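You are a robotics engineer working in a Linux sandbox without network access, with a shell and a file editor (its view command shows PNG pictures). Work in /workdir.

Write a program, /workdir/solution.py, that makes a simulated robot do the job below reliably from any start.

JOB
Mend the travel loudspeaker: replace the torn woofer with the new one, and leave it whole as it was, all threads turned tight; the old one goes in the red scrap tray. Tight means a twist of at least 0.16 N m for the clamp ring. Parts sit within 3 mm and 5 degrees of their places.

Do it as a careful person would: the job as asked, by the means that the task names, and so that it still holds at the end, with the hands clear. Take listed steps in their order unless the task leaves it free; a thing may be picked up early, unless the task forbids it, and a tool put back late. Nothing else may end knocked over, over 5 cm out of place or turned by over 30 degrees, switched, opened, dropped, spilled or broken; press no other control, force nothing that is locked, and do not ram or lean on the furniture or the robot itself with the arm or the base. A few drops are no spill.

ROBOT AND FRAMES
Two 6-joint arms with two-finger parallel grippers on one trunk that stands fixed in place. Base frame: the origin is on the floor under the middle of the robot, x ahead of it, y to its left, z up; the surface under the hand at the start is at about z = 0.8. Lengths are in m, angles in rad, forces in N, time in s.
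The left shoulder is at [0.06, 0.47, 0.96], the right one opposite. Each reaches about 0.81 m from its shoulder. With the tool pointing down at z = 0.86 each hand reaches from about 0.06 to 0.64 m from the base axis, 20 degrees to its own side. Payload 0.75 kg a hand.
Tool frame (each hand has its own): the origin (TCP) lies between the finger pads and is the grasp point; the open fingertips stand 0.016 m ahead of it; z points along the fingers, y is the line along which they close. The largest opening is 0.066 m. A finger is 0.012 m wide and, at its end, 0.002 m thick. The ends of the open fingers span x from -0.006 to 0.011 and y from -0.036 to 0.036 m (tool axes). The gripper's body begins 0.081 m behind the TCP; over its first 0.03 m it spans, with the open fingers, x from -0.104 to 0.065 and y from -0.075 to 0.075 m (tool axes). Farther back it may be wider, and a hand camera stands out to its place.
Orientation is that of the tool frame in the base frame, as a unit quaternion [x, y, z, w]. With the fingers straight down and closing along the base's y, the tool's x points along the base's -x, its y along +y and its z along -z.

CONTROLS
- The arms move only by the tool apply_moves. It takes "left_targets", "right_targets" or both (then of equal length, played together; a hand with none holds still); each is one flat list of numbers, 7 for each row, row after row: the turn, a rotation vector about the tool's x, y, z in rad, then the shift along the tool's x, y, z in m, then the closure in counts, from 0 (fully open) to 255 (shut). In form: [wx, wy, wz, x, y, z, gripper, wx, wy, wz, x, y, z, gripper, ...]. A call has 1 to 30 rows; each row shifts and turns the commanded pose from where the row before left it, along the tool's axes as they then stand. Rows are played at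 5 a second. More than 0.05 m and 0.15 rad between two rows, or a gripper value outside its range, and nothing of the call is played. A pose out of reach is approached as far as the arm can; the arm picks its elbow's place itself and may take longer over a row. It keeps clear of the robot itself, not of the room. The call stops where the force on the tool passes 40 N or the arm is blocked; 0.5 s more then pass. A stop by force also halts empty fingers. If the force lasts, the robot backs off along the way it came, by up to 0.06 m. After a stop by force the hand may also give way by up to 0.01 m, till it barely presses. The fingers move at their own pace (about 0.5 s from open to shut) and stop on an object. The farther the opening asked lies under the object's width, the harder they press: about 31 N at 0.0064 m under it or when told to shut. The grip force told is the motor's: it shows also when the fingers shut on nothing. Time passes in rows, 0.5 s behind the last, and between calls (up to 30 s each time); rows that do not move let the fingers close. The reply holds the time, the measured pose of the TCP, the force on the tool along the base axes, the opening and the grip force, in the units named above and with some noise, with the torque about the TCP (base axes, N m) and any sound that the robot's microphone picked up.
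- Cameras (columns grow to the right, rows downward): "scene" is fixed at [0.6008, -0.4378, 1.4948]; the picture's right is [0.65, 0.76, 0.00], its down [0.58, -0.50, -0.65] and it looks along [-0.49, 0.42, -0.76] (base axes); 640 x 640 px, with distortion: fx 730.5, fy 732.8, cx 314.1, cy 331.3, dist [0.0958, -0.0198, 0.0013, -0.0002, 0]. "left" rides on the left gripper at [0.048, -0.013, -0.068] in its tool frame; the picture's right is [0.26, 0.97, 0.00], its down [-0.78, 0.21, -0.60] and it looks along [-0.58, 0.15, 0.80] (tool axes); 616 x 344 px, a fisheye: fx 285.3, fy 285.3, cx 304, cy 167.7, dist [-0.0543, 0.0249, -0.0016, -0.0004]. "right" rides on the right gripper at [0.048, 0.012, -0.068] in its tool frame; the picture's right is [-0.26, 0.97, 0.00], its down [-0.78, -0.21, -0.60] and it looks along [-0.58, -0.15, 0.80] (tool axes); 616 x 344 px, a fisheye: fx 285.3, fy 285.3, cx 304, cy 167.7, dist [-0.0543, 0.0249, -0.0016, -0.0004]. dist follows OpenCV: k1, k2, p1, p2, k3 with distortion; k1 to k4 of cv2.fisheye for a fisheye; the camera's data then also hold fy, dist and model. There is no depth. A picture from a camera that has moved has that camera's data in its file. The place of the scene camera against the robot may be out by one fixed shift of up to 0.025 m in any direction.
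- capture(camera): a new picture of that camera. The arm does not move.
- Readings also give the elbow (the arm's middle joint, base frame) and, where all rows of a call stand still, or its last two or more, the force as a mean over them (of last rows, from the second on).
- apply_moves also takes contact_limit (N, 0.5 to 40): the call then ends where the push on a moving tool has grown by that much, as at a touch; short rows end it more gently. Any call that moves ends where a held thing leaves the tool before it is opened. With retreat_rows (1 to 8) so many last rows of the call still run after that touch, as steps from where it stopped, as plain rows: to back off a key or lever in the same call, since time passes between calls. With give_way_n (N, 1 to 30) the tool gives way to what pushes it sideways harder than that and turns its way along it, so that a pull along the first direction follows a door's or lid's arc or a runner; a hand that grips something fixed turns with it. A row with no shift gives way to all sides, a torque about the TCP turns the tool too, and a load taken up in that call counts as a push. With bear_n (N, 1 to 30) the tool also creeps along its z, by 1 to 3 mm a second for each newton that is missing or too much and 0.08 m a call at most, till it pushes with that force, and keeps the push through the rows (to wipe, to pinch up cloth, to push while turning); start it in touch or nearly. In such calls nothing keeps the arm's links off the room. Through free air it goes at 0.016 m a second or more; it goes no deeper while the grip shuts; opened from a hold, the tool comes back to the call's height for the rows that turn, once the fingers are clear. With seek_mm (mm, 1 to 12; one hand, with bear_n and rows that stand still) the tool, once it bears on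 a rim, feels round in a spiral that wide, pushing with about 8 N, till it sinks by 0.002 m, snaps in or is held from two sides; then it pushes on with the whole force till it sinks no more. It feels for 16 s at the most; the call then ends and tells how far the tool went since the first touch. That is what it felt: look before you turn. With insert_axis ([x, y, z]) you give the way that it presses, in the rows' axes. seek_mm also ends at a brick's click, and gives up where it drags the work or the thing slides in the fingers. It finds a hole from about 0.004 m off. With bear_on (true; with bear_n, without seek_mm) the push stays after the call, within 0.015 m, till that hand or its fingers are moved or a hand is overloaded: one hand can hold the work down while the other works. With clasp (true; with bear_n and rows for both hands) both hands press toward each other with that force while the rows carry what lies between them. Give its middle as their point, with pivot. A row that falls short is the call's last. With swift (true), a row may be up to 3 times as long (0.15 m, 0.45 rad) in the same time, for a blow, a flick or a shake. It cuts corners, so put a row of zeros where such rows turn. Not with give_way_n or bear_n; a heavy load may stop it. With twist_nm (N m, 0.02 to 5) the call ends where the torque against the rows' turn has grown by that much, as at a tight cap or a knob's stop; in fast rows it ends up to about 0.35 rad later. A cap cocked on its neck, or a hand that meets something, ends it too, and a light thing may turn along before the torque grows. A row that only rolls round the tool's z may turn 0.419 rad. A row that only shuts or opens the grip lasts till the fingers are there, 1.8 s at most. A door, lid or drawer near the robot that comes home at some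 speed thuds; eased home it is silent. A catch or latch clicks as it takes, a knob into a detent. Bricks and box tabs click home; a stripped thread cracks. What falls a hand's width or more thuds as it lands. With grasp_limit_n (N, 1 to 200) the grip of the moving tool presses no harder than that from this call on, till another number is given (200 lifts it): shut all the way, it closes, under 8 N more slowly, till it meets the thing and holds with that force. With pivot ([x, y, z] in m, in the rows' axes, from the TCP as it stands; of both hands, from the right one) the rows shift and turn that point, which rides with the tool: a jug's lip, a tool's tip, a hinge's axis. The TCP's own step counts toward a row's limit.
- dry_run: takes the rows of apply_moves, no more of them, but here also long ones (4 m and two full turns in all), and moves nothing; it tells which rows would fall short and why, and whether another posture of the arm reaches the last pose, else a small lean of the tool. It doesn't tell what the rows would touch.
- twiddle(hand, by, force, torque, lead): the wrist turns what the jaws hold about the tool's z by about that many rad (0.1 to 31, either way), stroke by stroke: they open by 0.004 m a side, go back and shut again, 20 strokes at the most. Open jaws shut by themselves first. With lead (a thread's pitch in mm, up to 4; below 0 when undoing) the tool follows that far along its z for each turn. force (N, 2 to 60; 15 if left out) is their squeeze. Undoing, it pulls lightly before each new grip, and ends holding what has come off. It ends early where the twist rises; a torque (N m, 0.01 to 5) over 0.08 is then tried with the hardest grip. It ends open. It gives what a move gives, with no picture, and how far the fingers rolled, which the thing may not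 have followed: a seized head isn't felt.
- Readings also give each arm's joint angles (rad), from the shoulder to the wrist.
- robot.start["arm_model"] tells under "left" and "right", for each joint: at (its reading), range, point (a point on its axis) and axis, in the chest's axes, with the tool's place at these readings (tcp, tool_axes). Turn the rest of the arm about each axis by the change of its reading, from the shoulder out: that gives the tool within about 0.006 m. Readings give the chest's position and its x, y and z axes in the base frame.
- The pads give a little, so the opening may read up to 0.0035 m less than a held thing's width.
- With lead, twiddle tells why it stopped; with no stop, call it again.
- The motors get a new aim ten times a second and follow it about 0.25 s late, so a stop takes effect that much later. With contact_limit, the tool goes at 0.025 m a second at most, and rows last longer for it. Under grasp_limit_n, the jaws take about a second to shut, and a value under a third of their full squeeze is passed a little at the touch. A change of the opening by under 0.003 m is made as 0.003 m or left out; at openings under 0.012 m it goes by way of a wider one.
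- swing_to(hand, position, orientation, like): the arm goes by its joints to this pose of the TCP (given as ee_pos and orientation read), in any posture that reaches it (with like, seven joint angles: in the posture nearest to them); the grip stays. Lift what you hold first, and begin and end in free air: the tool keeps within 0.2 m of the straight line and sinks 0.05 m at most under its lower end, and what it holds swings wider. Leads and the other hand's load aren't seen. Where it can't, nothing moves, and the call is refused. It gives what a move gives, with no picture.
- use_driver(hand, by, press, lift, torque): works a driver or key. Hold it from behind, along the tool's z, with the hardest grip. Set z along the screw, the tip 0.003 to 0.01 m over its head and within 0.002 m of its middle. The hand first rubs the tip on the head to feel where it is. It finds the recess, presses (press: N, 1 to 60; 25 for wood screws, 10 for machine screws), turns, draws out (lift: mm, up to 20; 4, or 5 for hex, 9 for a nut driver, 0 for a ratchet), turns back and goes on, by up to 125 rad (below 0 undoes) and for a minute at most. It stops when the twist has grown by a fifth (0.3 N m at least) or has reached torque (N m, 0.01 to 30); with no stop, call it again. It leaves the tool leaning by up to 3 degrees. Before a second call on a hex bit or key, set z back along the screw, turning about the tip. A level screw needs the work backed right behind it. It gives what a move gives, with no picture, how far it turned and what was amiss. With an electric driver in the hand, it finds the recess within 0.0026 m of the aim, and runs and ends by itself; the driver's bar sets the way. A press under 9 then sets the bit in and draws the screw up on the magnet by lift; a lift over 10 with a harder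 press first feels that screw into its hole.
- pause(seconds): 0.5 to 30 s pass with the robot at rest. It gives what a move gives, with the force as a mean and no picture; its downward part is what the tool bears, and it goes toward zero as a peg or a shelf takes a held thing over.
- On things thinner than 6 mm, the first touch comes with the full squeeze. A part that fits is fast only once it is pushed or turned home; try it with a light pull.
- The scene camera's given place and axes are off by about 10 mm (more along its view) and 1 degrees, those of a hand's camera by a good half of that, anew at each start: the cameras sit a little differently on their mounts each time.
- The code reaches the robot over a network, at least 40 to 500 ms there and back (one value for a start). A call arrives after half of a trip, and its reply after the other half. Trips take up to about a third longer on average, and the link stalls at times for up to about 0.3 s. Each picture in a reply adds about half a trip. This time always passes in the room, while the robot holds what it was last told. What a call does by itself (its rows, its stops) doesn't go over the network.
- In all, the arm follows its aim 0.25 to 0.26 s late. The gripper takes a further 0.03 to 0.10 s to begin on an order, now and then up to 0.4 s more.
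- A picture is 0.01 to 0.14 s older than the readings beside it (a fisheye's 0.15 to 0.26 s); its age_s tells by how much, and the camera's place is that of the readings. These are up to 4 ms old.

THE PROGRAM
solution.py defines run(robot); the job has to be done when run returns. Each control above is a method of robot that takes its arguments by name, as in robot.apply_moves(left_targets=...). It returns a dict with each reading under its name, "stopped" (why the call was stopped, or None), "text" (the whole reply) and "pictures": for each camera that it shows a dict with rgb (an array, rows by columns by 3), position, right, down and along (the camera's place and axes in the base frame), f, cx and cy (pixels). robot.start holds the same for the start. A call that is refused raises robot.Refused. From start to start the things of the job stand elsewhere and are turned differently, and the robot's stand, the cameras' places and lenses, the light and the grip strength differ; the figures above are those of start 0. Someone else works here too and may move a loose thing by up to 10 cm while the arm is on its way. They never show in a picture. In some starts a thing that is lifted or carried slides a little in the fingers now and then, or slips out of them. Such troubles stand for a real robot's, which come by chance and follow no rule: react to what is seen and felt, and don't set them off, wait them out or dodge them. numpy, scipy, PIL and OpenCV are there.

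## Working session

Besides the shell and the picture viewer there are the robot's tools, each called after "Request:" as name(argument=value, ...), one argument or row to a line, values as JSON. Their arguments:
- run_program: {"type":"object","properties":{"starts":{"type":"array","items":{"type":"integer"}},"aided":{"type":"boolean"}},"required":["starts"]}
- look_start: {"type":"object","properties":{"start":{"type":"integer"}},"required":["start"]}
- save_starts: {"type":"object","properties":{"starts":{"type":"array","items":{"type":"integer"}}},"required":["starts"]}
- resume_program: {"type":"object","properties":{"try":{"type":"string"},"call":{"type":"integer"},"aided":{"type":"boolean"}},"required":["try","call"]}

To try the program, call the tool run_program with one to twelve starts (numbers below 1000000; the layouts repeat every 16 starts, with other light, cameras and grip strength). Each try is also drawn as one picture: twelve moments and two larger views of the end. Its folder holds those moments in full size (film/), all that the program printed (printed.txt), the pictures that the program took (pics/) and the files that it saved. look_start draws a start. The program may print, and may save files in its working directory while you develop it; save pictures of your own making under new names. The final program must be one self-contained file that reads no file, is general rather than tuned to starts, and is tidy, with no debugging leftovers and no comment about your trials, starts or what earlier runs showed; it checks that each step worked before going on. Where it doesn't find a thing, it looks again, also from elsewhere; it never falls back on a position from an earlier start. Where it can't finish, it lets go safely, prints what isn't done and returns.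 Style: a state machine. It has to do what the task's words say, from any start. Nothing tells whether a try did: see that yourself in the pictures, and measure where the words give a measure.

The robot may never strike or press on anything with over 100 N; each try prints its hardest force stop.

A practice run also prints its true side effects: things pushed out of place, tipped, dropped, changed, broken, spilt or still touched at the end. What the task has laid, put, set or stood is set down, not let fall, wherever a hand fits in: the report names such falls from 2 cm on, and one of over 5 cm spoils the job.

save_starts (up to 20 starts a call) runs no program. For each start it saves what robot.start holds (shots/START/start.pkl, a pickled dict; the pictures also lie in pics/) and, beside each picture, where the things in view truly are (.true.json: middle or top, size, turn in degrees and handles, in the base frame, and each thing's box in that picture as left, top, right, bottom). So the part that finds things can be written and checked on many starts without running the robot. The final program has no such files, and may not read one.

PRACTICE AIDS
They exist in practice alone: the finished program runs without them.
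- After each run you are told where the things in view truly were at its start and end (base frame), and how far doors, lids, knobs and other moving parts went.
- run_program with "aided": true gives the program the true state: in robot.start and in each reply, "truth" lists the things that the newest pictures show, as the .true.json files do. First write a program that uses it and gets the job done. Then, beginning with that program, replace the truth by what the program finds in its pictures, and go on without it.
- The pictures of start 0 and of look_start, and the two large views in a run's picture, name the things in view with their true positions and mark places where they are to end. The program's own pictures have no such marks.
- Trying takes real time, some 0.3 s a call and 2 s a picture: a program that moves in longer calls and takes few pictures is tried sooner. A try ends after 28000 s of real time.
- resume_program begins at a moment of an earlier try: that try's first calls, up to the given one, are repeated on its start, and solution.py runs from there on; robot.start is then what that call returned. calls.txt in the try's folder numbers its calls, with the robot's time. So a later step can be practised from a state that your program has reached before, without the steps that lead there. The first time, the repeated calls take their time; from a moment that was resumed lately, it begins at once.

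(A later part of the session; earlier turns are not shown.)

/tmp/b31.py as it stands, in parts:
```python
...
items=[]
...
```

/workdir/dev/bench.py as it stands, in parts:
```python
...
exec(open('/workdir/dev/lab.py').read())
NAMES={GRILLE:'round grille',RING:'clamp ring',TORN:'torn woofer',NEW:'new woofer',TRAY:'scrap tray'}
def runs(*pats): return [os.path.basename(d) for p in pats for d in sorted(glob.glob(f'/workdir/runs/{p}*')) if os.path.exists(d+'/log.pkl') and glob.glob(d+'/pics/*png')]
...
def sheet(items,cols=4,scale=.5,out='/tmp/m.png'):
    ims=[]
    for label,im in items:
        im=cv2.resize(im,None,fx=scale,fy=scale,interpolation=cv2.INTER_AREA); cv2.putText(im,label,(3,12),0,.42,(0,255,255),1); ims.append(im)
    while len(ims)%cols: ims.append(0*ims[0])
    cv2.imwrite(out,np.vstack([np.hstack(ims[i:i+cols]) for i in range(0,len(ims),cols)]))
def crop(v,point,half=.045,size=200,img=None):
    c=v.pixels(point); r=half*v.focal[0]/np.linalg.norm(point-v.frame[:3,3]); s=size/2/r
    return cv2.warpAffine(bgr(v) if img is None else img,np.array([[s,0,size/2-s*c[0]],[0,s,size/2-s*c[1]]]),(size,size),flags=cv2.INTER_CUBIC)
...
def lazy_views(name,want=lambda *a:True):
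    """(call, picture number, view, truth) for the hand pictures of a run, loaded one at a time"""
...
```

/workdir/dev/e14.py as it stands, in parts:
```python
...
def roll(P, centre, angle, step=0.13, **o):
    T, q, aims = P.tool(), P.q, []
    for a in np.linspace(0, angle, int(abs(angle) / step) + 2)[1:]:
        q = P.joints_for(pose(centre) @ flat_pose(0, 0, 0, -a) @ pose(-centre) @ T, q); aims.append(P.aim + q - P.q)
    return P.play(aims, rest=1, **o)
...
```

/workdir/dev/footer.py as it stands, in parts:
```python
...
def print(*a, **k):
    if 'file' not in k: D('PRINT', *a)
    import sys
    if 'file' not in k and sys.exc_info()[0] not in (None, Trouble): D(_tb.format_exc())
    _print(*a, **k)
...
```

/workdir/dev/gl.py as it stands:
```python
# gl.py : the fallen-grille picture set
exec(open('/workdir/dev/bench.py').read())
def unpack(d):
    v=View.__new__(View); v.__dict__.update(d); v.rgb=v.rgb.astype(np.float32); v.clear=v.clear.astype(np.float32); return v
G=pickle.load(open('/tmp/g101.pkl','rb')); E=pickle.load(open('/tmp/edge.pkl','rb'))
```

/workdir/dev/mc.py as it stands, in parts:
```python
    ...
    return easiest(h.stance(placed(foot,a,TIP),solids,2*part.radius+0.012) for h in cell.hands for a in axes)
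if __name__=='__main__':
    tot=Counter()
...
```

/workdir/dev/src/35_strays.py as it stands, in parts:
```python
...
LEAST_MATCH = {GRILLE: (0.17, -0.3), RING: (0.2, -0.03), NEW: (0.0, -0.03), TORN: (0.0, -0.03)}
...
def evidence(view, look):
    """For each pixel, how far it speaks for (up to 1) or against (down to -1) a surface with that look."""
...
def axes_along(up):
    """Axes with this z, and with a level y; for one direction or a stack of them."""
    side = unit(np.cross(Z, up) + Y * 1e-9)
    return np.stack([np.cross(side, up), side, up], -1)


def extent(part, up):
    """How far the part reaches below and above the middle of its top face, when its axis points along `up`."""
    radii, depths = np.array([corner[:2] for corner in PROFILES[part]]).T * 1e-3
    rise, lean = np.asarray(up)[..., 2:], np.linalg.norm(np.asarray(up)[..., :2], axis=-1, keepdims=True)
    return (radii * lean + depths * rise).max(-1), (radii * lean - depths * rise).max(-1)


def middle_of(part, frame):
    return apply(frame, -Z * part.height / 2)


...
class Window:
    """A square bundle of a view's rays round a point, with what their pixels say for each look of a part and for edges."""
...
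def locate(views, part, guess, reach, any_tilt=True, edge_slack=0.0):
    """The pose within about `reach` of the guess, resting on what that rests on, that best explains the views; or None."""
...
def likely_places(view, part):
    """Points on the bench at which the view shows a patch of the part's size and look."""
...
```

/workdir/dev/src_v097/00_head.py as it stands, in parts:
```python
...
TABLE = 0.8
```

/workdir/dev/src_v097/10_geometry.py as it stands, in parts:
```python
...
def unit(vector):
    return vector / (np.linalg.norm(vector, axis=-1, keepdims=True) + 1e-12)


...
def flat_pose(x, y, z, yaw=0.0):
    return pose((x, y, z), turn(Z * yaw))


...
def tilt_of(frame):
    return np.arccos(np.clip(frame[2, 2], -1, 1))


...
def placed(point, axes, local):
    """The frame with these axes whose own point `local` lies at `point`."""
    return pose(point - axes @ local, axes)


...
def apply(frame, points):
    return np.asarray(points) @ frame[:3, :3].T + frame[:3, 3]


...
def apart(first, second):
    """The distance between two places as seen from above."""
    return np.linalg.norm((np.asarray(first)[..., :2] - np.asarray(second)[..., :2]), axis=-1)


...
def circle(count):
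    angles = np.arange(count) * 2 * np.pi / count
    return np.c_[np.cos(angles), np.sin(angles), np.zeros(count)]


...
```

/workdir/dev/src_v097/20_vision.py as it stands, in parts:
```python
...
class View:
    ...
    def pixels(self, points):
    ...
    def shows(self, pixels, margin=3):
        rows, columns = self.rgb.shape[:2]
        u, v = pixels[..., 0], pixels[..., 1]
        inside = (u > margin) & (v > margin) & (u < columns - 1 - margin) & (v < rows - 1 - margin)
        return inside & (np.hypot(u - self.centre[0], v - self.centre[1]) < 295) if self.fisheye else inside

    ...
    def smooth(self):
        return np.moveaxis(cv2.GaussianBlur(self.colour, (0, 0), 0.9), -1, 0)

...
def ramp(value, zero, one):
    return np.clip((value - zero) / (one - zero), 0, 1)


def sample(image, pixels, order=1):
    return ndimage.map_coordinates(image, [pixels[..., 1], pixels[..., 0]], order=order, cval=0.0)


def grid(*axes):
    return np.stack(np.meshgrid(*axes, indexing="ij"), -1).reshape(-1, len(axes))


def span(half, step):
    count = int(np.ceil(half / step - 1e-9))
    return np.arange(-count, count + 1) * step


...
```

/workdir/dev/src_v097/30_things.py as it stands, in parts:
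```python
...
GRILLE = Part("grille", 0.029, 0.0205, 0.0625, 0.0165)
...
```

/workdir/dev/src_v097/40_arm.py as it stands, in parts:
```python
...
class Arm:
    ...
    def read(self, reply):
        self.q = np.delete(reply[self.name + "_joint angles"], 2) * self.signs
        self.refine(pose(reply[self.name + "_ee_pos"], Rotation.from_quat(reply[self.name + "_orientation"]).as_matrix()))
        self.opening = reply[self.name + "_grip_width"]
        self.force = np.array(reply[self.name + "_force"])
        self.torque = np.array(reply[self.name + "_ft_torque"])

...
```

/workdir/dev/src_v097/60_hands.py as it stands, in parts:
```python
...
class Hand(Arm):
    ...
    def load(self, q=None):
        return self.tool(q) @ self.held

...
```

View /tmp/m.png

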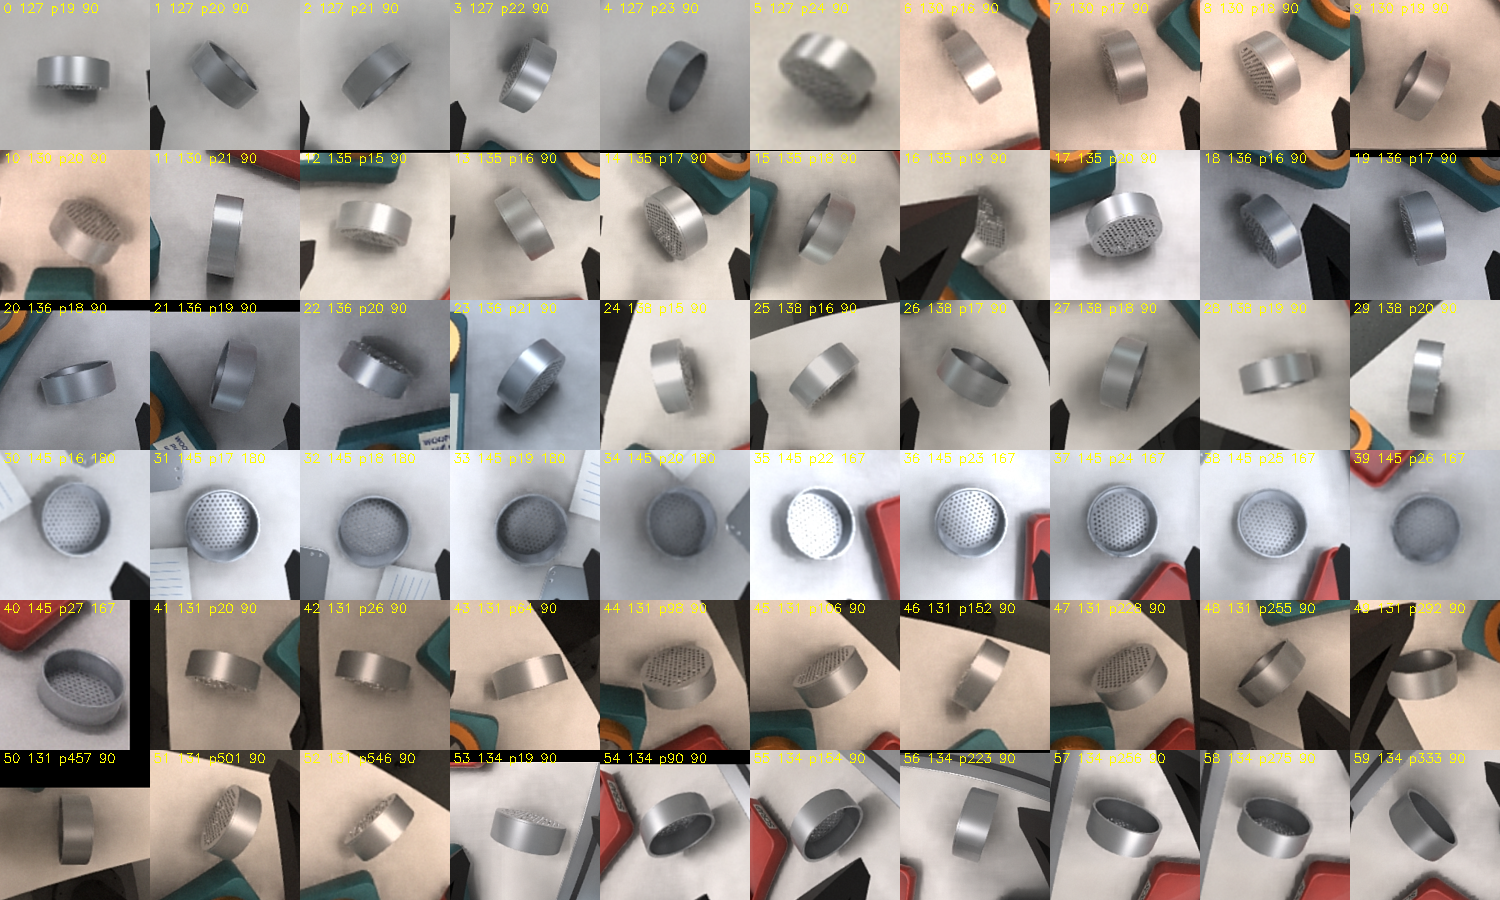

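```bash
cd /workdir/dev; cat > /tmp/mkf.py <<'E'
exec(open('/workdir/dev/bench.py').read())
def pack(v): return dict(rgb=v.rgb.astype(np.uint8),**{k:v.__dict__[k] for k in ('focal','centre','dist','fisheye','frame')},clear=v.clear>.5)
rng=np.random.default_rng(0); out=[]
R=runs('100_','101_','099_','09[0-6]_')
print(len(R))
for r in R:
    n=0
    try:
        LOG,V=pickle.load(open(f'/workdir/runs/{r}/log.pkl','rb'))
        ok=[x[0] for x in V if x[4]>.06 and x[2][2,3]>.93 and x[5] and 'round grille' in x[5]]
        pick=set(rng.permutation(ok)[:40 if r in('100_start131','100_start134') else 4])
        for call,pic,v,T in lazy_views(r,lambda pic,*a: pic in pick):
            out.append(dict(run=r,pic=pic,view=pack(v),things={k:(np.array(t['centre']),t.get('tilt')) for k,t in T.items() if 'centre' in t}))
    except Exception as e: print(r,repr(e))
pickle.dump(out,open('/tmp/gviews.pkl','wb'))
print(len(out),Counter(o['run'] for o in out)); print(out[0]['things'])
E
python3 /tmp/mkf.py 2>&1 | tail -12; sed -n 1,280p src/30_things.py | grep -n "^def \|^class \|^[A-Z_]* = "
```

```text
74
363 Counter({'100_start131': 40, '100_start134': 40, '101_start127': 4, '101_start130': 4, '101_start135': 4, '101_start136': 4, '101_start138': 4, '101_start145': 4, '099_start145': 4, '091_start115': 4, '091_start52': 4, '091_start53': 4, '091_start54': 4, '091_start55': 4, '091_start56': 4, '091_start57': 4, '091_start58': 4, '091_start59': 4, '091_start60': 4, '091_start61': 4, '091_start62': 4, '092_start115': 4, '093_start63': 4, '093_start64': 4, '093_start65': 4, '093_start66': 4, '093_start67': 4, '093_start68': 4, '093_start70': 4, '093_start72': 4, '093_start73': 4, '093_start77': 4, '093_start78': 4, '093_start79': 4, '094_start80': 4, '094_start81': 4, '094_start82': 4, '094_start83':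 4, '094_start84': 4, '094_start85': 4, '094_start86': 4, '094_start87': 4, '094_start89': 4, '094_start90': 4, '094_start91': 4, '094_start92': 4, '095_start69': 4, '095_start71': 4, '095_start74': 4, '095_start75': 4, '095_start76': 4, '095_start88': 4, '095_start93': 4, '095_start94': 4, '095_start95': 4, '095_start96': 4, '095_start98': 4, '095_start99': 4, '096_start115': 4, '096_start66': 4, '096_start68': 4, '096_start74': 4, '096_start75': 4, '096_start76': 4, '096_start77': 4, '096_start80': 4, '096_start82': 4, '096_start84': 4, '096_start90': 4, '096_start94': 4, '100_start135': 3, '100_start136': 3, '100_start145': 3, '100_start130': 2})
{'travel loudspeaker': (array([ 0.403, -0.09 ,  0.824]), 0), 'new woofer': (array([ 0.324, -0.035,  0.812]), 0), 'clamp ring': (array([ 0.403, -0.059,  0.851]), 0), 'round grille': (array([ 0.403, -0.059,  0.852]), 0), 'torn woofer': (array([ 0.403, -0.059,  0.843]), 0), 'scrap tray': (array([0.32 , 0.127, 0.812]), 0), 'bottom cover': (array([ 0.651, -0.05 ,  0.802]), 0), 'board screw': (array([ 0.614, -0.309,  0.805]), 180), 'fault note': (array([0.66 , 0.07 , 0.802]), 0), 'screw tray': (array([ 0.6  , -0.355,  0.804]), 0), 'right-channel speaker': (array([ 0.702, -0.342,  0.805]), 0)}
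6:CASE_ENDS = (-0.035, 0.097)
7:CASE_HALF_WIDTH = 0.031
8:CASE_CORNER = 0.0092
9:CASE_TOP = 0.042
10:CASE_BEVEL = 0.0018
11:CASE_FOOT = 0.005
12:LABEL = (0.035, 0.093, -0.008, 0.026)
13:CASE_MIDDLE = X * 0.031
16:def rounded_rim(x0, x1, half_width, corner):
32:def label_rim():
43:def case_outline(outermost, screens=()):
66:def turned_about(frame, point, yaw):
70:def search_case(view, outline, guess, reach, height, yaw):
80:def find_case(view, outline):
97:def in_work_area(place):
105:class Part:
113:GRILLE = Part("grille", 0.029, 0.0205, 0.0625, 0.0165)
114:RING = Part("clamp ring", 0.0255, 0.016, 0.059, 0.012)
115:TORN = Part("torn woofer", 0.02, 0.025, 0.056, 0.0055)
116:NEW = Part("new woofer", 0.02, 0.025, 0.056, 0.0065)
117:TRAY = Part("scrap tray", 0.05, 0.024)
118:SPEAKER = Part("loudspeaker", 0.066, CASE_TOP)
119:NECK = Part("neck", 0.022, 0.006, 0.048, 0.0045)
120:TRAY_FLOOR = 0.004
121:THREAD_LENGTH = 0.0045
122:ROUND = circle(72)
125:def facing(view, frame, points, normals):
130:def wall_outline(view, frame, rim, normals, depth, *images):
136:def circle_outline(radius, depth, normals, *images):
141:def ring_outline(view, frame):
150:def new_outline(view, frame):
154:def shows_cone(view, frame):
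159:def tray_outline(view, frame):
164:OUTLINES = {RING: ring_outline, NEW: new_outline, TRAY: tray_outline}
167:def see_part(view, part, guess, reach, height=0.001, tilt=1.0):
191:def spot_part(view, part, height):
210:HOLE_PITCH = 0.0042
211:HOLE_REACH = 5.8
212:SIXTH = np.exp(1j * np.pi / 3)
213:LATTICE = grid(np.arange(-14, 15), np.arange(-14, 15)) @ [1, SIXTH]
216:def hole_spots(view, bright):
235:def number_holes(places):
260:def see_grille(view, guess, reach, bright=False):
```

```bash
cd /workdir/dev; sed -n 160,280p src/30_things.py; cat > tg.py <<'E'
# tg.py VARIANT.py : locate() on the fallen-grille set, true and false places
exec(open('/workdir/dev/gl.py').read())
import multiprocessing as mp
F=pickle.load(open('/tmp/gviews.pkl','rb'))
LEAST_MATCH[GRILLE]=(-9,-9); see_upturned=lambda *a: None
for f in sys.argv[1:]: exec(open(f).read())
_M=[]; _match=Window.match
def match(self,*a): m=_match(self,*a); _M.append(m); return m
Window.match=match
def draw(v,f,c):
    im=bgr(v)
    for r,d in ((29,0),(29,20.5)):
        for u in v.pixels(apply(f,circle(24)*r*1e-3-Z*d*1e-3)): cv2.circle(im,tuple(np.round(u).astype(int).tolist()),0,(255,0,255) if d<2 else (0,255,0),-1)
    return crop(v,c,.05,130,img=im)
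S=G+E[::2]
def one(job):
    kind,i=job; _M.clear(); rng=np.random.default_rng(i)
    if kind=='F':
        o=F[i]; v=unpack(o['view'])
        lp=[x for x in likely_places(v,GRILLE) if apart(x,o['things']['round grille'][0])>.07 and v.shows(v.pixels(x),15) and x[0]>.2 and np.linalg.norm(x-v.frame[:3,3])<.3]
        if not lp: return None
        c=lp[rng.integers(len(lp))]; vs=[v]; g=c; clue=len(lp)
    else:
        os_=[S[k] for k in i] if kind=='2' else [S[i]]; o=os_[0]; c=o['c']; vs=[unpack(x['view']) for x in os_]; g=c+np.r_[rng.uniform(-.012,.012,2),0]
        clue=min([apart(x,c) for x in likely_places(vs[0],GRILLE)],default=1)
    t0=time.time(); f=locate(vs,GRILLE,flat_pose(*g[:2],TABLE+GRILLE.height,0),.025); m=np.mean(_M,0)
    tilt=np.degrees(tilt_of(f)); ok=kind!='F' and abs(tilt-o['tilt'])<15 and np.linalg.norm(middle_of(GRILLE,f)-c)<(.012 if vs[0].fisheye else .025)
    return dict(kind=kind,i=i,ok=ok,m=m,tilt=tilt,true=o.get('tilt'),clue=clue,f=f,c=c,t=time.time()-t0,im=draw(vs[0],f,c),dist=np.linalg.norm(c-vs[0].frame[:3,3]))
if __name__=='__main__':
    cv2.setNumThreads(1)
    pairs=[(i,i+1) for i in range(len(G)-1) if G[i]['run']==G[i+1]['run'] and G[i]['tilt']==G[i+1]['tilt'] and all(np.linalg.norm(G[k]['c']-G[k]['view']['frame'][:3,3])<.21 for k in (i,i+1))]
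    jobs=[('1',i) for i in range(len(S))]+[('2',p) for p in pairs]+[('F',i) for i in range(0,len(F),2)]
    R=[r for r in mp.Pool(2).map(one,jobs,4) if r]; pickle.dump(R,open('/tmp/tg.pkl','wb'))
    print('time',np.mean([r['t'] for r in R]))
    for kind in '12F':
        for ok in (True,False):
            m=np.array([r['m'] for r in R if r['kind']==kind and r['ok']==ok])
            if len(m): print(kind,ok,len(m),'look',np.percentile(m[:,0],[0,10,50,90,100]),'edge',np.percentile(m[:,1],[0,10,50,90,100]))
    print('clue found',np.mean([r['clue']<.03 for r in R if r['kind']=='1']),'false clues per view',np.sum([r['clue'] for r in R if r['kind']=='F'])/len(F)*2)
    lab=lambda r:f"{r['kind']}:{r['i']} {r['m'][0]:.2f} {r['m'][1]:.2f}".replace('0.','.')
    bad=[r for r in R if r['kind']!='F' and not r['ok']]; fal=sorted((r for r in R if r['kind']=='F'),key=lambda r:-r['m'][1])
    sheet([(lab(r),r['im']) for r in bad[:30]+fal[:10]],10,1)
E
time python3 tg.py
```

```text
    rim, normals = rounded_rim(-TRAY.radius, TRAY.radius, TRAY.radius, 0.008)
    return [wall_outline(view, frame, rim, normals, TRAY.height - 0.002, -view.warmth, view.red, 1 - view.red)]


OUTLINES = {RING: ring_outline, NEW: new_outline, TRAY: tray_outline}


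def see_part(view, part, guess, reach, height=0.001, tilt=1.0):
    """The part within `reach` of the guess, at about its height (m) and tilt (degrees); or None."""
    if part is GRILLE:
        return see_grille(view, guess, reach) or see_grille(view, guess, reach, bright=True)
    outline, start = OUTLINES[part], guess
    height = min(height, 0.001) if part is NEW else height      # its cone is too small to tell the distance
    turns, fine = (span(np.pi / 4, 0.13), 0.003) if part is TRAY else ([0.0], 0.0015)
    for wide, step, width in ((reach, 2.4 * fine, 1.4 * fine), (min(reach, 0.006), 0.8 * fine, fine)):
        shifts = grid(span(wide, step), span(wide, step), span(2 * height, 0.005) if height > 0.002 else [0.0])
        shifts = shifts[view.shows(view.pixels(start[:3, 3] + shifts), -20)]
        if not len(shifts):
            return None
        start = search_outline(view, [start @ flat_pose(0, 0, 0, yaw) for yaw in turns], outline, shifts, width)
        turns = np.array(turns)[abs(np.array(turns)) < 0.01]
    best = None
    for shift in np.r_[[0 * X], circle(4) * 0.003]:
        seen = fit_outline(view, shifted(start, shift), outline, spread(0.01, height, tilt, 10))
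        if seen and (not best or seen.support > best.support):
            best = seen
        if best and best.share > 0.8:
            break
    return best if best and best.support >= 36 and best.share > (0.7 if part is RING else 0.55) else None


def spot_part(view, part, height):
    """Sightings of the part anywhere in the picture, standing upright with its top at that height."""
    if part is GRILLE:
        blue = view.colour[..., 2]
        marks = cv2.blur(cv2.morphologyEx(blue, cv2.MORPH_BLACKHAT, np.ones((7, 7))) * view.neutral, (15, 15)) > 0.07
    else:
        marks = {RING: view.orange, NEW: view.yellow, TRAY: view.red}[part] > 0.5
    _, _, stats, centres = cv2.connectedComponentsWithStats(marks.astype(np.uint8))
    found = []
    for index in 1 + np.argsort(-stats[1:, cv2.CC_STAT_AREA])[:20]:
        place = view.on_level(centres[index], height)
        size = (part.radius * view.focal[0] / np.linalg.norm(place - view.frame[:3, 3])) ** 2 * np.pi
        if in_work_area(place) and 0.12 < stats[index, cv2.CC_STAT_AREA] / size < 3:
            found.append(see_part(view, part, pose(place), 0.8 * part.radius))
    return sorted((seen for seen in found if seen and seen.share > 0.75), key=lambda seen: -seen.support)


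# ---------------------------------------------------------------- the grille's holes

HOLE_PITCH = 0.0042
HOLE_REACH = 5.8
SIXTH = np.exp(1j * np.pi / 3)
LATTICE = grid(np.arange(-14, 15), np.arange(-14, 15)) @ [1, SIXTH]


def hole_spots(view, bright):
    """The middles of dark spots; with `bright`, also of those through which the bench shines."""
    blue = view.rgb[..., 2]
    if bright:
        face = cv2.medianBlur(view.rgb.astype(np.uint8), 17).astype(np.float32)
        depth = ndimage.gaussian_filter(np.minimum(abs(view.rgb - face).max(2) / (face.max(2) + 12), 0.3), 1.3) * 2.5
    else:
        around = cv2.morphologyEx(blue, cv2.MORPH_CLOSE, cv2.getStructuringElement(cv2.MORPH_ELLIPSE, (11, 11)))
        depth = ndimage.gaussian_filter((around - blue) / (around + 12), 0.5)
    peaks = np.argwhere((depth == ndimage.maximum_filter(depth, 5)) & (depth > 0.22))
    spots, window = peaks[:, ::-1].astype(float), grid(span(3, 0.5), span(3, 0.5))
    window = window[np.linalg.norm(window, axis=1) <= 3]
    for _ in range(4):
        values = sample(depth, spots[:, None] + window)
        weight = np.clip(values - 0.5 * values.max(1, keepdims=True), 1e-9, None)
        spots += weight @ window / weight.sum(1, keepdims=True)
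    return spots[view.shows(spots, 4)]


def number_holes(places):
    """Lattice coordinates of spots given as complex places, and which spots lie on the lattice."""
    steps = places[:, None] - places
    close = (abs(steps) > 0.55 * HOLE_PITCH) & (abs(steps) < 1.4 * HOLE_PITCH)
    order = (close * (steps / (abs(steps) + 1e-9)) ** 6).sum(1)
    order = (abs(steps) < 2.5 * HOLE_PITCH) @ order
    seed = abs(order).argmax()
    if abs(order[seed]) < 25:
        return None
    near = abs(steps[seed]) < 2.5 * HOLE_PITCH
    guess = (places - places[seed]) / (abs(steps)[near][close[near]].mean() * np.exp(1j * np.angle(order[seed]) / 6))
    x, y = guess.real, guess.imag
    for radius in (1.9, 3.2, 5, 8, 12):
        numbers = LATTICE[abs(guess[:, None] - LATTICE).argmin(1)]
        good = (abs(guess - numbers) < 0.28) & (abs(numbers) < radius)
        terms = np.stack([x * 0 + 1, x, y] + ([x * x, x * y, y * y] if radius > 4 else []), 1)
        guess = terms @ np.linalg.lstsq(terms[good], numbers[good], rcond=None)[0]
    good = (abs(guess - numbers) < 0.2) & ((close & good).sum(1) >= 2)
    counts = (abs(numbers[good, None] - LATTICE) < HOLE_REACH).sum(0)
    if np.sort(counts)[-2] > counts.max() - 2:
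        return None
    numbers = numbers - LATTICE[counts.argmax()]
    return numbers, good & (abs(numbers) < HOLE_REACH)


def see_grille(view, guess, reach, bright=False):
    """The grille's pose from its holes, at the one of its six equal turns nearest the guess."""
    spots = hole_spots(view, bright)
    back = inverse(guess)
    eye, rays = apply(back, view.frame[:3, 3]), view.rays(spots) @ back[:3, :3].T
    places = (eye + rays * eye[2] / np.maximum(-rays[:, 2:], 1e-3))[:, :2] @ [1, 1j]
    near = abs(places) < HOLE_REACH * HOLE_PITCH + reach
    numbered = number_holes(places[near]) if near.sum() >= 40 else None
    if numbered is None:
        return None
    numbers, good = numbered
    numbers, places, spots = numbers[good], places[near][good], spots[near][good]
    scale, middle = np.polyfit(numbers, places, 1)
    numbers = numbers * np.exp(1j * (np.angle(scale) - wrap(np.angle(scale), np.pi / 3))) * HOLE_PITCH
    holes = np.repeat(np.c_[numbers.real, numbers.imag, np.zeros(len(numbers))], 2, axis=0)
    frame = guess @ flat_pose(middle.real, middle.imag, 0, wrap(np.angle(scale), np.pi / 3))
    edges = np.tile(np.eye(2), (len(spots), 1)), np.repeat(spots, 2, axis=0), 1.0
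    for cutoff in (40, 4, 1.2):
        frame, covariance, miss = adjust(view, frame, frame, spread(1, 1, 90, 90), apply(frame, holes), *edges, cutoff, 0.0)
    support = int((np.linalg.norm(miss.reshape(-1, 2), axis=1) < 0.7).sum())
    return Sighting(frame, covariance / 16, support, support / 121) if support >= 50 else None
time 1.9795003933376736
1 True 41 look [0.021 0.063 0.122 0.223 0.249] edge [-0.188 -0.124 -0.041  0.097  0.155]
1 False 30 look [-0.002  0.059  0.133  0.15   0.156] edge [-0.213 -0.175 -0.1   -0.011  0.129]
2 True 12 look [0.046 0.079 0.128 0.15  0.202] edge [-0.129 -0.124 -0.11  -0.052 -0.034]
2 False 2 look [0.132 0.133 0.14  0.146 0.147] edge [-0.197 -0.192 -0.176 -0.16  -0.156]
F False 140 look [-0.597 -0.215  0.078  0.167  0.313] edge [-0.252 -0.135 -0.004  0.17   0.299]
clue found 0.2535211267605634 false clues per view 1.3884297520661157
real	3m53.622s
user	6m31.313s
sys	0m57.743s
```

```bash
cd /workdir/dev; grep -n "def circle" -A4 src/10_geometry.py; grep -n "^HEADINGS" src/*.py; cat > /tmp/v1.py <<'E'
EPS,HP,BL=float(os.environ.get('EPS',.012)),float(os.environ.get('HP',1)),[float(x) for x in os.environ.get('BL','2.0,0.8').split(',')]
def edge_field(view, blur):
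    shade = np.log(view.smooth.mean(0) + 0.1)
    down, right = np.gradient(shade)
    slope = right + 1j * down
    sharp = np.maximum(abs(slope) - HP*ndimage.gaussian_filter(abs(slope), 3), 0)
    field = (slope / (abs(slope) + 1e-9)) ** 2 * np.tanh(sharp / EPS) * view.clear
    return ndimage.gaussian_filter(field, blur) * (1 + blur ** 2) ** 0.5
def rim_votes(view, field, middles, ups):
    outward = np.tile(circle(32), (2, 1)) @ axes_along(ups).swapaxes(-1, -2)
    ends = np.repeat([1, -1], 32)[:, None] * ups[:, None]
    points = middles[:, None] + outward * GRILLE.radius + ends * GRILLE.height / 2
    sight, pixels = view.frame[:3, 3] - points, view.pixels(points)
    along = unit(view.pixels(points + 1e-4 * np.cross(ends, outward)) - pixels) @ [1, 1j]
    shown = (((sight * outward).sum(2) > 0) | ((sight * ends).sum(2) > 0))
    return -(sample(field, pixels) / along ** 2).real, shown
class Window_:
    def match(self,*a): return self.m
Window0=Window; Window=Window_
def locate(views, part, guess, reach):
    centre = middle_of(part, guess)
    ups = np.r_[circle(24)[:12], [Z]]
    places = grid(centre[0] + span(reach, 0.003), centre[1] + span(reach, 0.003), [TABLE])
    rest = lambda ups: extent(part, ups)[0] - ups[:, 2] * part.height / 2
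    middles = (places + Z * rest(ups)[:, None, None]).reshape(-1,3); ups = np.repeat(ups, len(places), 0)
    random = np.random.default_rng(0)
    coarse,fine=[[edge_field(v,b) for v in views] for b in BL]
    def score(fields,middles,ups):
        s=0
        for v,f in zip(views,fields):
            a,w=rim_votes(v,f,middles,ups); s=s+(a*w).sum(1)/w.sum(1)
        return s/len(views)
    best=np.argsort(-score(coarse,middles,ups))[:30]; middles,ups=middles[best],ups[best]
    for stage, scatter in enumerate(0.7 ** np.arange(7)):
        picks = random.integers(len(middles), size=400)
        middles = np.r_[middles, middles[picks] + random.normal(0, 0.002 * scatter, (len(picks), 3))]
        ups = np.r_[ups, unit(ups[picks] + random.normal(0, 0.1 * scatter, (len(picks), 3)))]
        foot = middles[:, 2] - rest(ups)
        best = np.argsort(10 * abs(foot - TABLE) - score(coarse if stage<1 else fine,middles,ups))[:30 - 4 * stage]
        middles, ups = middles[best], ups[best]
    m,u=middles[:1],ups[:1]
    wins=[Window0(v,part,m[0],1.3*part.radius+.008,41) for v in views]
    both=np.r_[u,-u]; sc=np.mean([w.score(np.r_[m,m],both) for w in wins],0); up=both[sc.argmax()]
    w=Window_(); w.m=(np.mean([x.match(m[0],up)[0] for x in wins]),score(fine,m,u)[0]); w.match()
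    return placed(m[0], axes_along(up), -Z * part.height / 2)
E
sed -i 's/abs(tilt-o\[.tilt.\])<15/min(abs(tilt-o["tilt"]),abs(180-tilt-o["tilt"]))<15/' tg.py; time python3 tg.py /tmp/v1.py
```

```text
79:def circle(count):
80-    angles = np.arange(count) * 2 * np.pi / count
81-    return np.c_[np.cos(angles), np.sin(angles), np.zeros(count)]
82-
83-
src/10_geometry.py:4:HEADINGS = np.radians(np.arange(0, 360, 15))
time 0.42736042234632704
1 True 65 look [-0.59   0.024  0.111  0.209  0.261] edge [0.439 0.526 0.687 0.87  1.008]
1 False 6 look [-0.67  -0.591 -0.193  0.146  0.275] edge [0.355 0.493 0.791 0.842 0.847]
2 True 13 look [-0.486 -0.082  0.111  0.15   0.164] edge [0.442 0.568 0.595 0.673 0.706]
2 False 1 look [0.263 0.263 0.263 0.263 0.263] edge [0.758 0.758 0.758 0.758 0.758]
F False 140 look [-0.945 -0.519 -0.128  0.147  0.29 ] edge [0.19  0.303 0.497 0.688 0.917]
clue found 0.2535211267605634 false clues per view 1.3884297520661157
real	0m59.296s
user	1m48.682s
sys	0m5.442s
```

View /tmp/m.png

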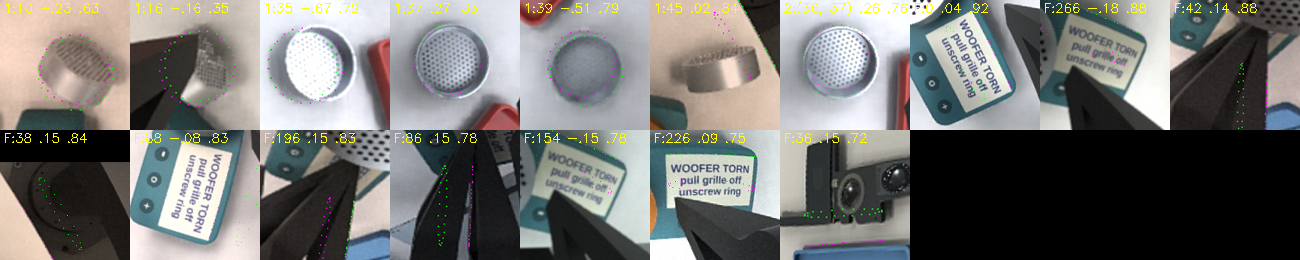

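```bash
cd /workdir/dev; cat > /tmp/v2.py <<'E'
exec(open('/tmp/v1.py').read())
def steel(view):
    return ramp(view.saturation, 0.3, 0.2) * (1 - view.teal) * ramp(view.smooth.max(0), 0.15, 0.25)
def rim_votes(view, field, middles, ups):
    eye = view.frame[:3, 3]
    side = unit(np.cross(ups, eye - middles))[:, None]
    angles = np.r_[np.tile(np.arange(32) * np.pi / 16, 2), np.repeat([0, np.pi], 6)][:, None]
    levels = np.r_[np.repeat([1, -1], 32), np.tile(np.linspace(-.7, .7, 6), 2)][:, None]
    ups = ups[:, None]
    outward = side * np.cos(angles) + np.cross(ups, side) * np.sin(angles)
    points = middles[:, None] + outward * GRILLE.radius + ups * levels * GRILLE.height / 2
    on_rim = abs(levels) == 1
    sight, pixels = eye - points, view.pixels(points)
    along = (view.pixels(points + 1e-3 * np.where(on_rim, np.cross(ups, outward), ups)) - pixels) @ [1, 1j]
    shown = ((sight * outward).sum(2) > 0) | ((sight * ups * levels).sum(2) > 0) | ~on_rim[:, 0]
    centre = view.pixels(middles)[:, None]
    if 'steel' not in view.__dict__: view.steel=steel(view)
    inner = sample(view.steel, 0.8 * pixels + 0.2 * centre)
    votes = -(sample(field, pixels) / (along/abs(along)) ** 2).real
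    votes = np.minimum(votes, CAP) * inner
    rim_votes.last=(votes[0],(shown*abs(along))[0],np.angle((pixels-centre)[0]@[1,1j]), (along/abs(along))[0], (view.shows(pixels)*sample(view.clear,pixels))[0])
    return votes, shown * abs(along)
CAP=float(os.environ.get('CAP',.8))
_loc=locate
def locate(views,part,guess,reach):
    f=_loc(views,part,guess,reach); ms=[]
    for v in views:
        rim_votes(v,edge_field(v,BL[1]),middle_of(part,f)[None],f[None,:3,2]); a,w,ang,t,vis=rim_votes.last
        sec=(np.angle(t*np.where((t*np.exp(-1j*ang)).imag>0,1,-1))*4/np.pi).round().astype(int)%8 if os.environ.get('SEC','p')=='t' else (ang*4/np.pi).round().astype(int)%8
        s=np.bincount(sec,a*w,8)/(np.bincount(sec,w*vis,8)+1)
        ms.append(((a*w).sum()/w.sum(),np.sort(s)[:3].mean()))
    _M.clear(); _M.append(np.mean(ms,0)); return f
E
time python3 tg.py /tmp/v2.py
```

```text
time 0.6150634119245741
1 True 68 look [0.355 0.509 0.619 0.706 0.781] edge [0.16  0.229 0.393 0.509 0.632]
1 False 3 look [0.294 0.338 0.516 0.64  0.672] edge [0.    0.04  0.198 0.427 0.484]
2 True 13 look [0.408 0.438 0.58  0.602 0.638] edge [0.099 0.231 0.385 0.423 0.451]
2 False 1 look [0.604 0.604 0.604 0.604 0.604] edge [0.347 0.347 0.347 0.347 0.347]
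F False 140 look [0.083 0.181 0.303 0.601 0.658] edge [-0.253 -0.015  0.003  0.234  0.423]
clue found 0.2535211267605634 false clues per view 1.3884297520661157
real	1m19.268s
user	2m28.367s
sys	0m5.282s
```

View /tmp/m.png

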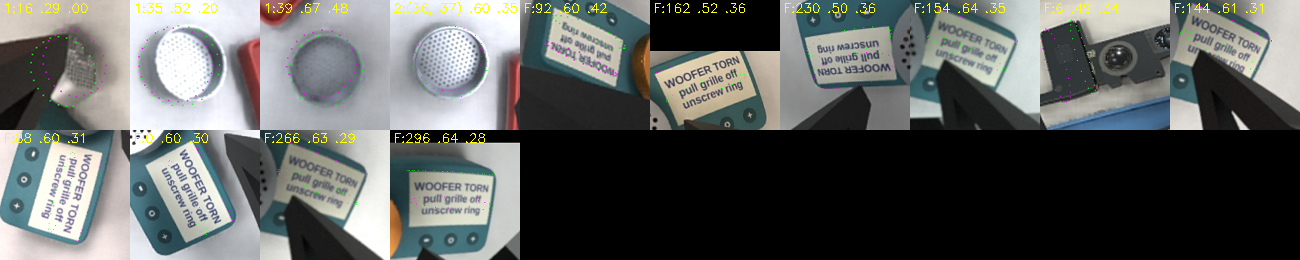

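```bash
cd /workdir/dev; cat > /tmp/b.py <<'E'
exec(open('/workdir/dev/gl.py').read())
R=pickle.load(open('/tmp/tg.pkl','rb')); S=G+E[::2]
rows=[]
for r in R:
    if r['kind']!='1' or not r['ok'] or r['true']!=90: continue
    o=S[r['i']]; v=unpack(o['view']); f=r['f']; up=f[:3,2]; m=middle_of(GRILLE,f); s=unit(v.frame[:3,3]-m)
    toward=up*np.sign(up@s)
    disc=m+toward*GRILLE.height/2+np.concatenate([circle(int(6*k))*k*.003 for k in range(1,8)])@axes_along(toward).T
    L=np.log(v.grey+.1); hp=abs(cv2.GaussianBlur(L,(0,0),.6)-cv2.GaussianBlur(L,(0,0),1.5))
    lap=np.abs(np.stack([L*2-np.roll(L,(a,b),(0,1))-np.roll(L,(-a,-b),(0,1)) for a,b in((0,2),(2,0),(1,1),(1,-1))]))
    lap=np.min([cv2.blur(x,(3,3)) for x in lap],0)
    px=v.pixels(disc)
    print(r['i'],o['run'][-3:],o['pic'],'d%.2f'%r['dist'],'scene' if not v.fisheye else '     ','slant %2.0f'%np.degrees(np.arcsin(abs(up@s))),'toward',np.round(toward[:2],2),'says','FACE' if up@s>0 else 'open','hp %.3f lap %.3f holes %.2f'%(np.median(sample(hp,px)),np.median(sample(lap,px)),sample(evidence(v,'holes'),px).mean()))
E
python3 /tmp/b.py
```

```text
0 127 19 d0.23       slant  3 toward [1. 0.] says open hp 0.039 lap 0.134 holes -0.79
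1 127 20 d0.17       slant 10 toward [-1. -0.] says open hp 0.014 lap 0.014 holes -0.70
2 127 21 d0.17       slant  9 toward [-1.   -0.01] says open hp 0.028 lap 0.023 holes -0.61
3 127 22 d0.17       slant 10 toward [ 1.   -0.01] says open hp 0.029 lap 0.083 holes 0.15
4 127 23 d0.29       slant 18 toward [-1.  0.] says open hp 0.006 lap 0.015 holes -0.64
5 127 24 d1.06 scene slant  1 toward [ 0.89 -0.44] says open hp 0.018 lap 0.050 holes -1.00
6 130 16 d0.25       slant  2 toward [0.5  0.87] says FACE hp 0.025 lap 0.055 holes -0.77
7 130 17 d0.17       slant  3 toward [0.51 0.85] says FACE hp 0.028 lap 0.048 holes -0.53
8 130 18 d0.17       slant 17 toward [0.51 0.86] says FACE hp 0.051 lap 0.086 holes 0.96
9 130 19 d0.17       slant 12 toward [-0.5  -0.87] says FACE hp 0.014 lap 0.029 holes -0.82
10 130 20 d0.28       slant 25 toward [0.47 0.88] says FACE hp 0.028 lap 0.052 holes 0.77
11 130 21 d0.68 scene slant  0 toward [0.5  0.86] says FACE hp 0.034 lap 0.059 holes -0.99
12 135 15 d0.24       slant  2 toward [0.86 0.48] says open hp 0.034 lap 0.062 holes -0.79
13 135 16 d0.17       slant  1 toward [0.87 0.5 ] says FACE hp 0.011 lap 0.026 holes -1.00
14 135 17 d0.17       slant 21 toward [0.86 0.51] says open hp 0.043 lap 0.131 holes 0.74
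15 135 18 d0.17       slant 11 toward [-0.86 -0.51] says open hp 0.008 lap 0.017 holes -0.89
17 135 20 d0.71 scene slant 29 toward [0.86 0.51] says FACE hp 0.065 lap 0.303 holes 1.00
18 136 16 d0.25       slant 13 toward [0.87 0.5 ] says FACE hp 0.036 lap 0.112 holes 0.50
19 136 17 d0.17       slant  3 toward [0.87 0.48] says FACE hp 0.042 lap 0.104 holes 0.00
20 136 18 d0.17       slant  8 toward [-0.87 -0.5 ] says FACE hp 0.028 lap 0.033 holes -0.58
21 136 19 d0.17       slant  8 toward [-0.86 -0.51] says FACE hp 0.031 lap 0.042 holes -0.47
22 136 20 d0.28       slant  2 toward [0.88 0.46] says open hp 0.052 lap 0.104 holes -0.61
23 136 21 d0.76 scene slant 12 toward [0.86 0.5 ] says open hp 0.020 lap 0.086 holes -0.31
24 138 15 d0.24       slant  2 toward [0.86 0.49] says open hp 0.029 lap 0.057 holes -0.88
25 138 16 d0.17       slant  3 toward [0.87 0.48] says FACE hp 0.026 lap 0.045 holes -0.94
26 138 17 d0.17       slant 13 toward [-0.86 -0.51] says open hp 0.005 lap 0.012 holes -0.92
27 138 18 d0.17       slant  8 toward [-0.87 -0.5 ] says FACE hp 0.027 lap 0.026 holes -0.72
28 138 19 d0.28       slant  6 toward [-0.85 -0.52] says open hp 0.067 lap 0.072 holes -0.17
29 138 20 d0.87 scene slant  1 toward [0.85 0.53] says FACE hp 0.028 lap 0.069 holes -0.93
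41 131 20 d0.24       slant  2 toward [-0.22 -0.97] says open hp 0.036 lap 0.093 holes -0.40
42 131 24 d0.21       slant 11 toward [0.26 0.97] says FACE hp 0.027 lap 0.037 holes -0.44
43 131 35 d0.19       slant  3 toward [-0.24 -0.97] says open hp 0.038 lap 0.100 holes -0.43
44 131 64 d0.19       slant  4 toward [0.25 0.97] says open hp 0.034 lap 0.063 holes -1.00
45 131 69 d0.25       slant  2 toward [-0.25 -0.95] says FACE hp 0.035 lap 0.110 holes 0.58
46 131 99 d0.21       slant 19 toward [-0.25 -0.97] says FACE hp 0.053 lap 0.077 holes 0.99
47 131 106 d0.20       slant 17 toward [-0.28 -0.96] says open hp 0.043 lap 0.104 holes 0.98
48 131 150 d0.23       slant 30 toward [-0.25 -0.97] says FACE hp 0.040 lap 0.168 holes 1.00
49 131 178 d0.22       slant 16 toward [-0.25 -0.96] says open hp 0.028 lap 0.098 holes 0.95
50 131 228 d0.22       slant 30 toward [-0.24 -0.97] says FACE hp 0.054 lap 0.154 holes 1.00
51 131 254 d0.20       slant 13 toward [0.27 0.96] says FACE hp 0.018 lap 0.038 holes -0.60
52 131 257 d0.20       slant  3 toward [0.26 0.96] says FACE hp 0.058 lap 0.042 holes -0.86
53 131 292 d0.23       slant 20 toward [0.27 0.96] says open hp 0.010 lap 0.030 holes -0.91
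54 131 429 d0.20       slant  3 toward [-0.22 -0.97] says FACE hp 0.026 lap 0.068 holes -0.39
55 131 499 d0.22       slant 18 toward [0.24 0.97] says FACE hp 0.012 lap 0.035 holes -0.62
56 131 501 d0.20       slant 19 toward [-0.26 -0.96] says open hp 0.036 lap 0.101 holes 0.98
57 131 509 d0.21       slant 24 toward [-0.26 -0.96] says FACE hp 0.050 lap 0.148 holes 1.00
58 134 16 d0.23       slant  6 toward [ 0.02 -1.  ] says FACE hp 0.112 lap 0.065 holes 0.49
59 134 19 d0.15       slant  4 toward [-0.01  0.99] says open hp 0.024 lap 0.057 holes -0.49
60 134 69 d0.24       slant  2 toward [ 0. -1.] says open hp 0.015 lap 0.041 holes -1.00
61 134 120 d0.24       slant  8 toward [ 0.02 -1.  ] says FACE hp 0.062 lap 0.032 holes -0.28
62 134 154 d0.19       slant 27 toward [-0.02 -1.  ] says open hp 0.007 lap 0.019 holes -0.95
63 134 211 d0.21       slant 25 toward [ 0.03 -1.  ] says open hp 0.005 lap 0.015 holes -0.89
64 134 224 d0.15       slant  0 toward [-0.  1.] says FACE hp 0.012 lap 0.019 holes -0.97
65 134 256 d0.17       slant 22 toward [-0.03 -1.  ] says open hp 0.004 lap 0.013 holes -0.99
66 134 273 d0.22       slant 16 toward [ 0.05 -1.  ] says open hp 0.005 lap 0.017 holes -0.84
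67 134 310 d0.25       slant 10 toward [ 0.02 -1.  ] says FACE hp 0.042 lap 0.020 holes -0.56
68 134 333 d0.16       slant 15 toward [-0.01 -1.  ] says open hp 0.004 lap 0.015 holes -0.96
69 134 341 d0.16       slant  1 toward [ 0.02 -1.  ] says FACE hp 0.011 lap 0.013 holes -1.00
70 134 414 d0.21       slant 27 toward [0.01 1.  ] says FACE hp 0.035 lap 0.101 holes 0.98
```

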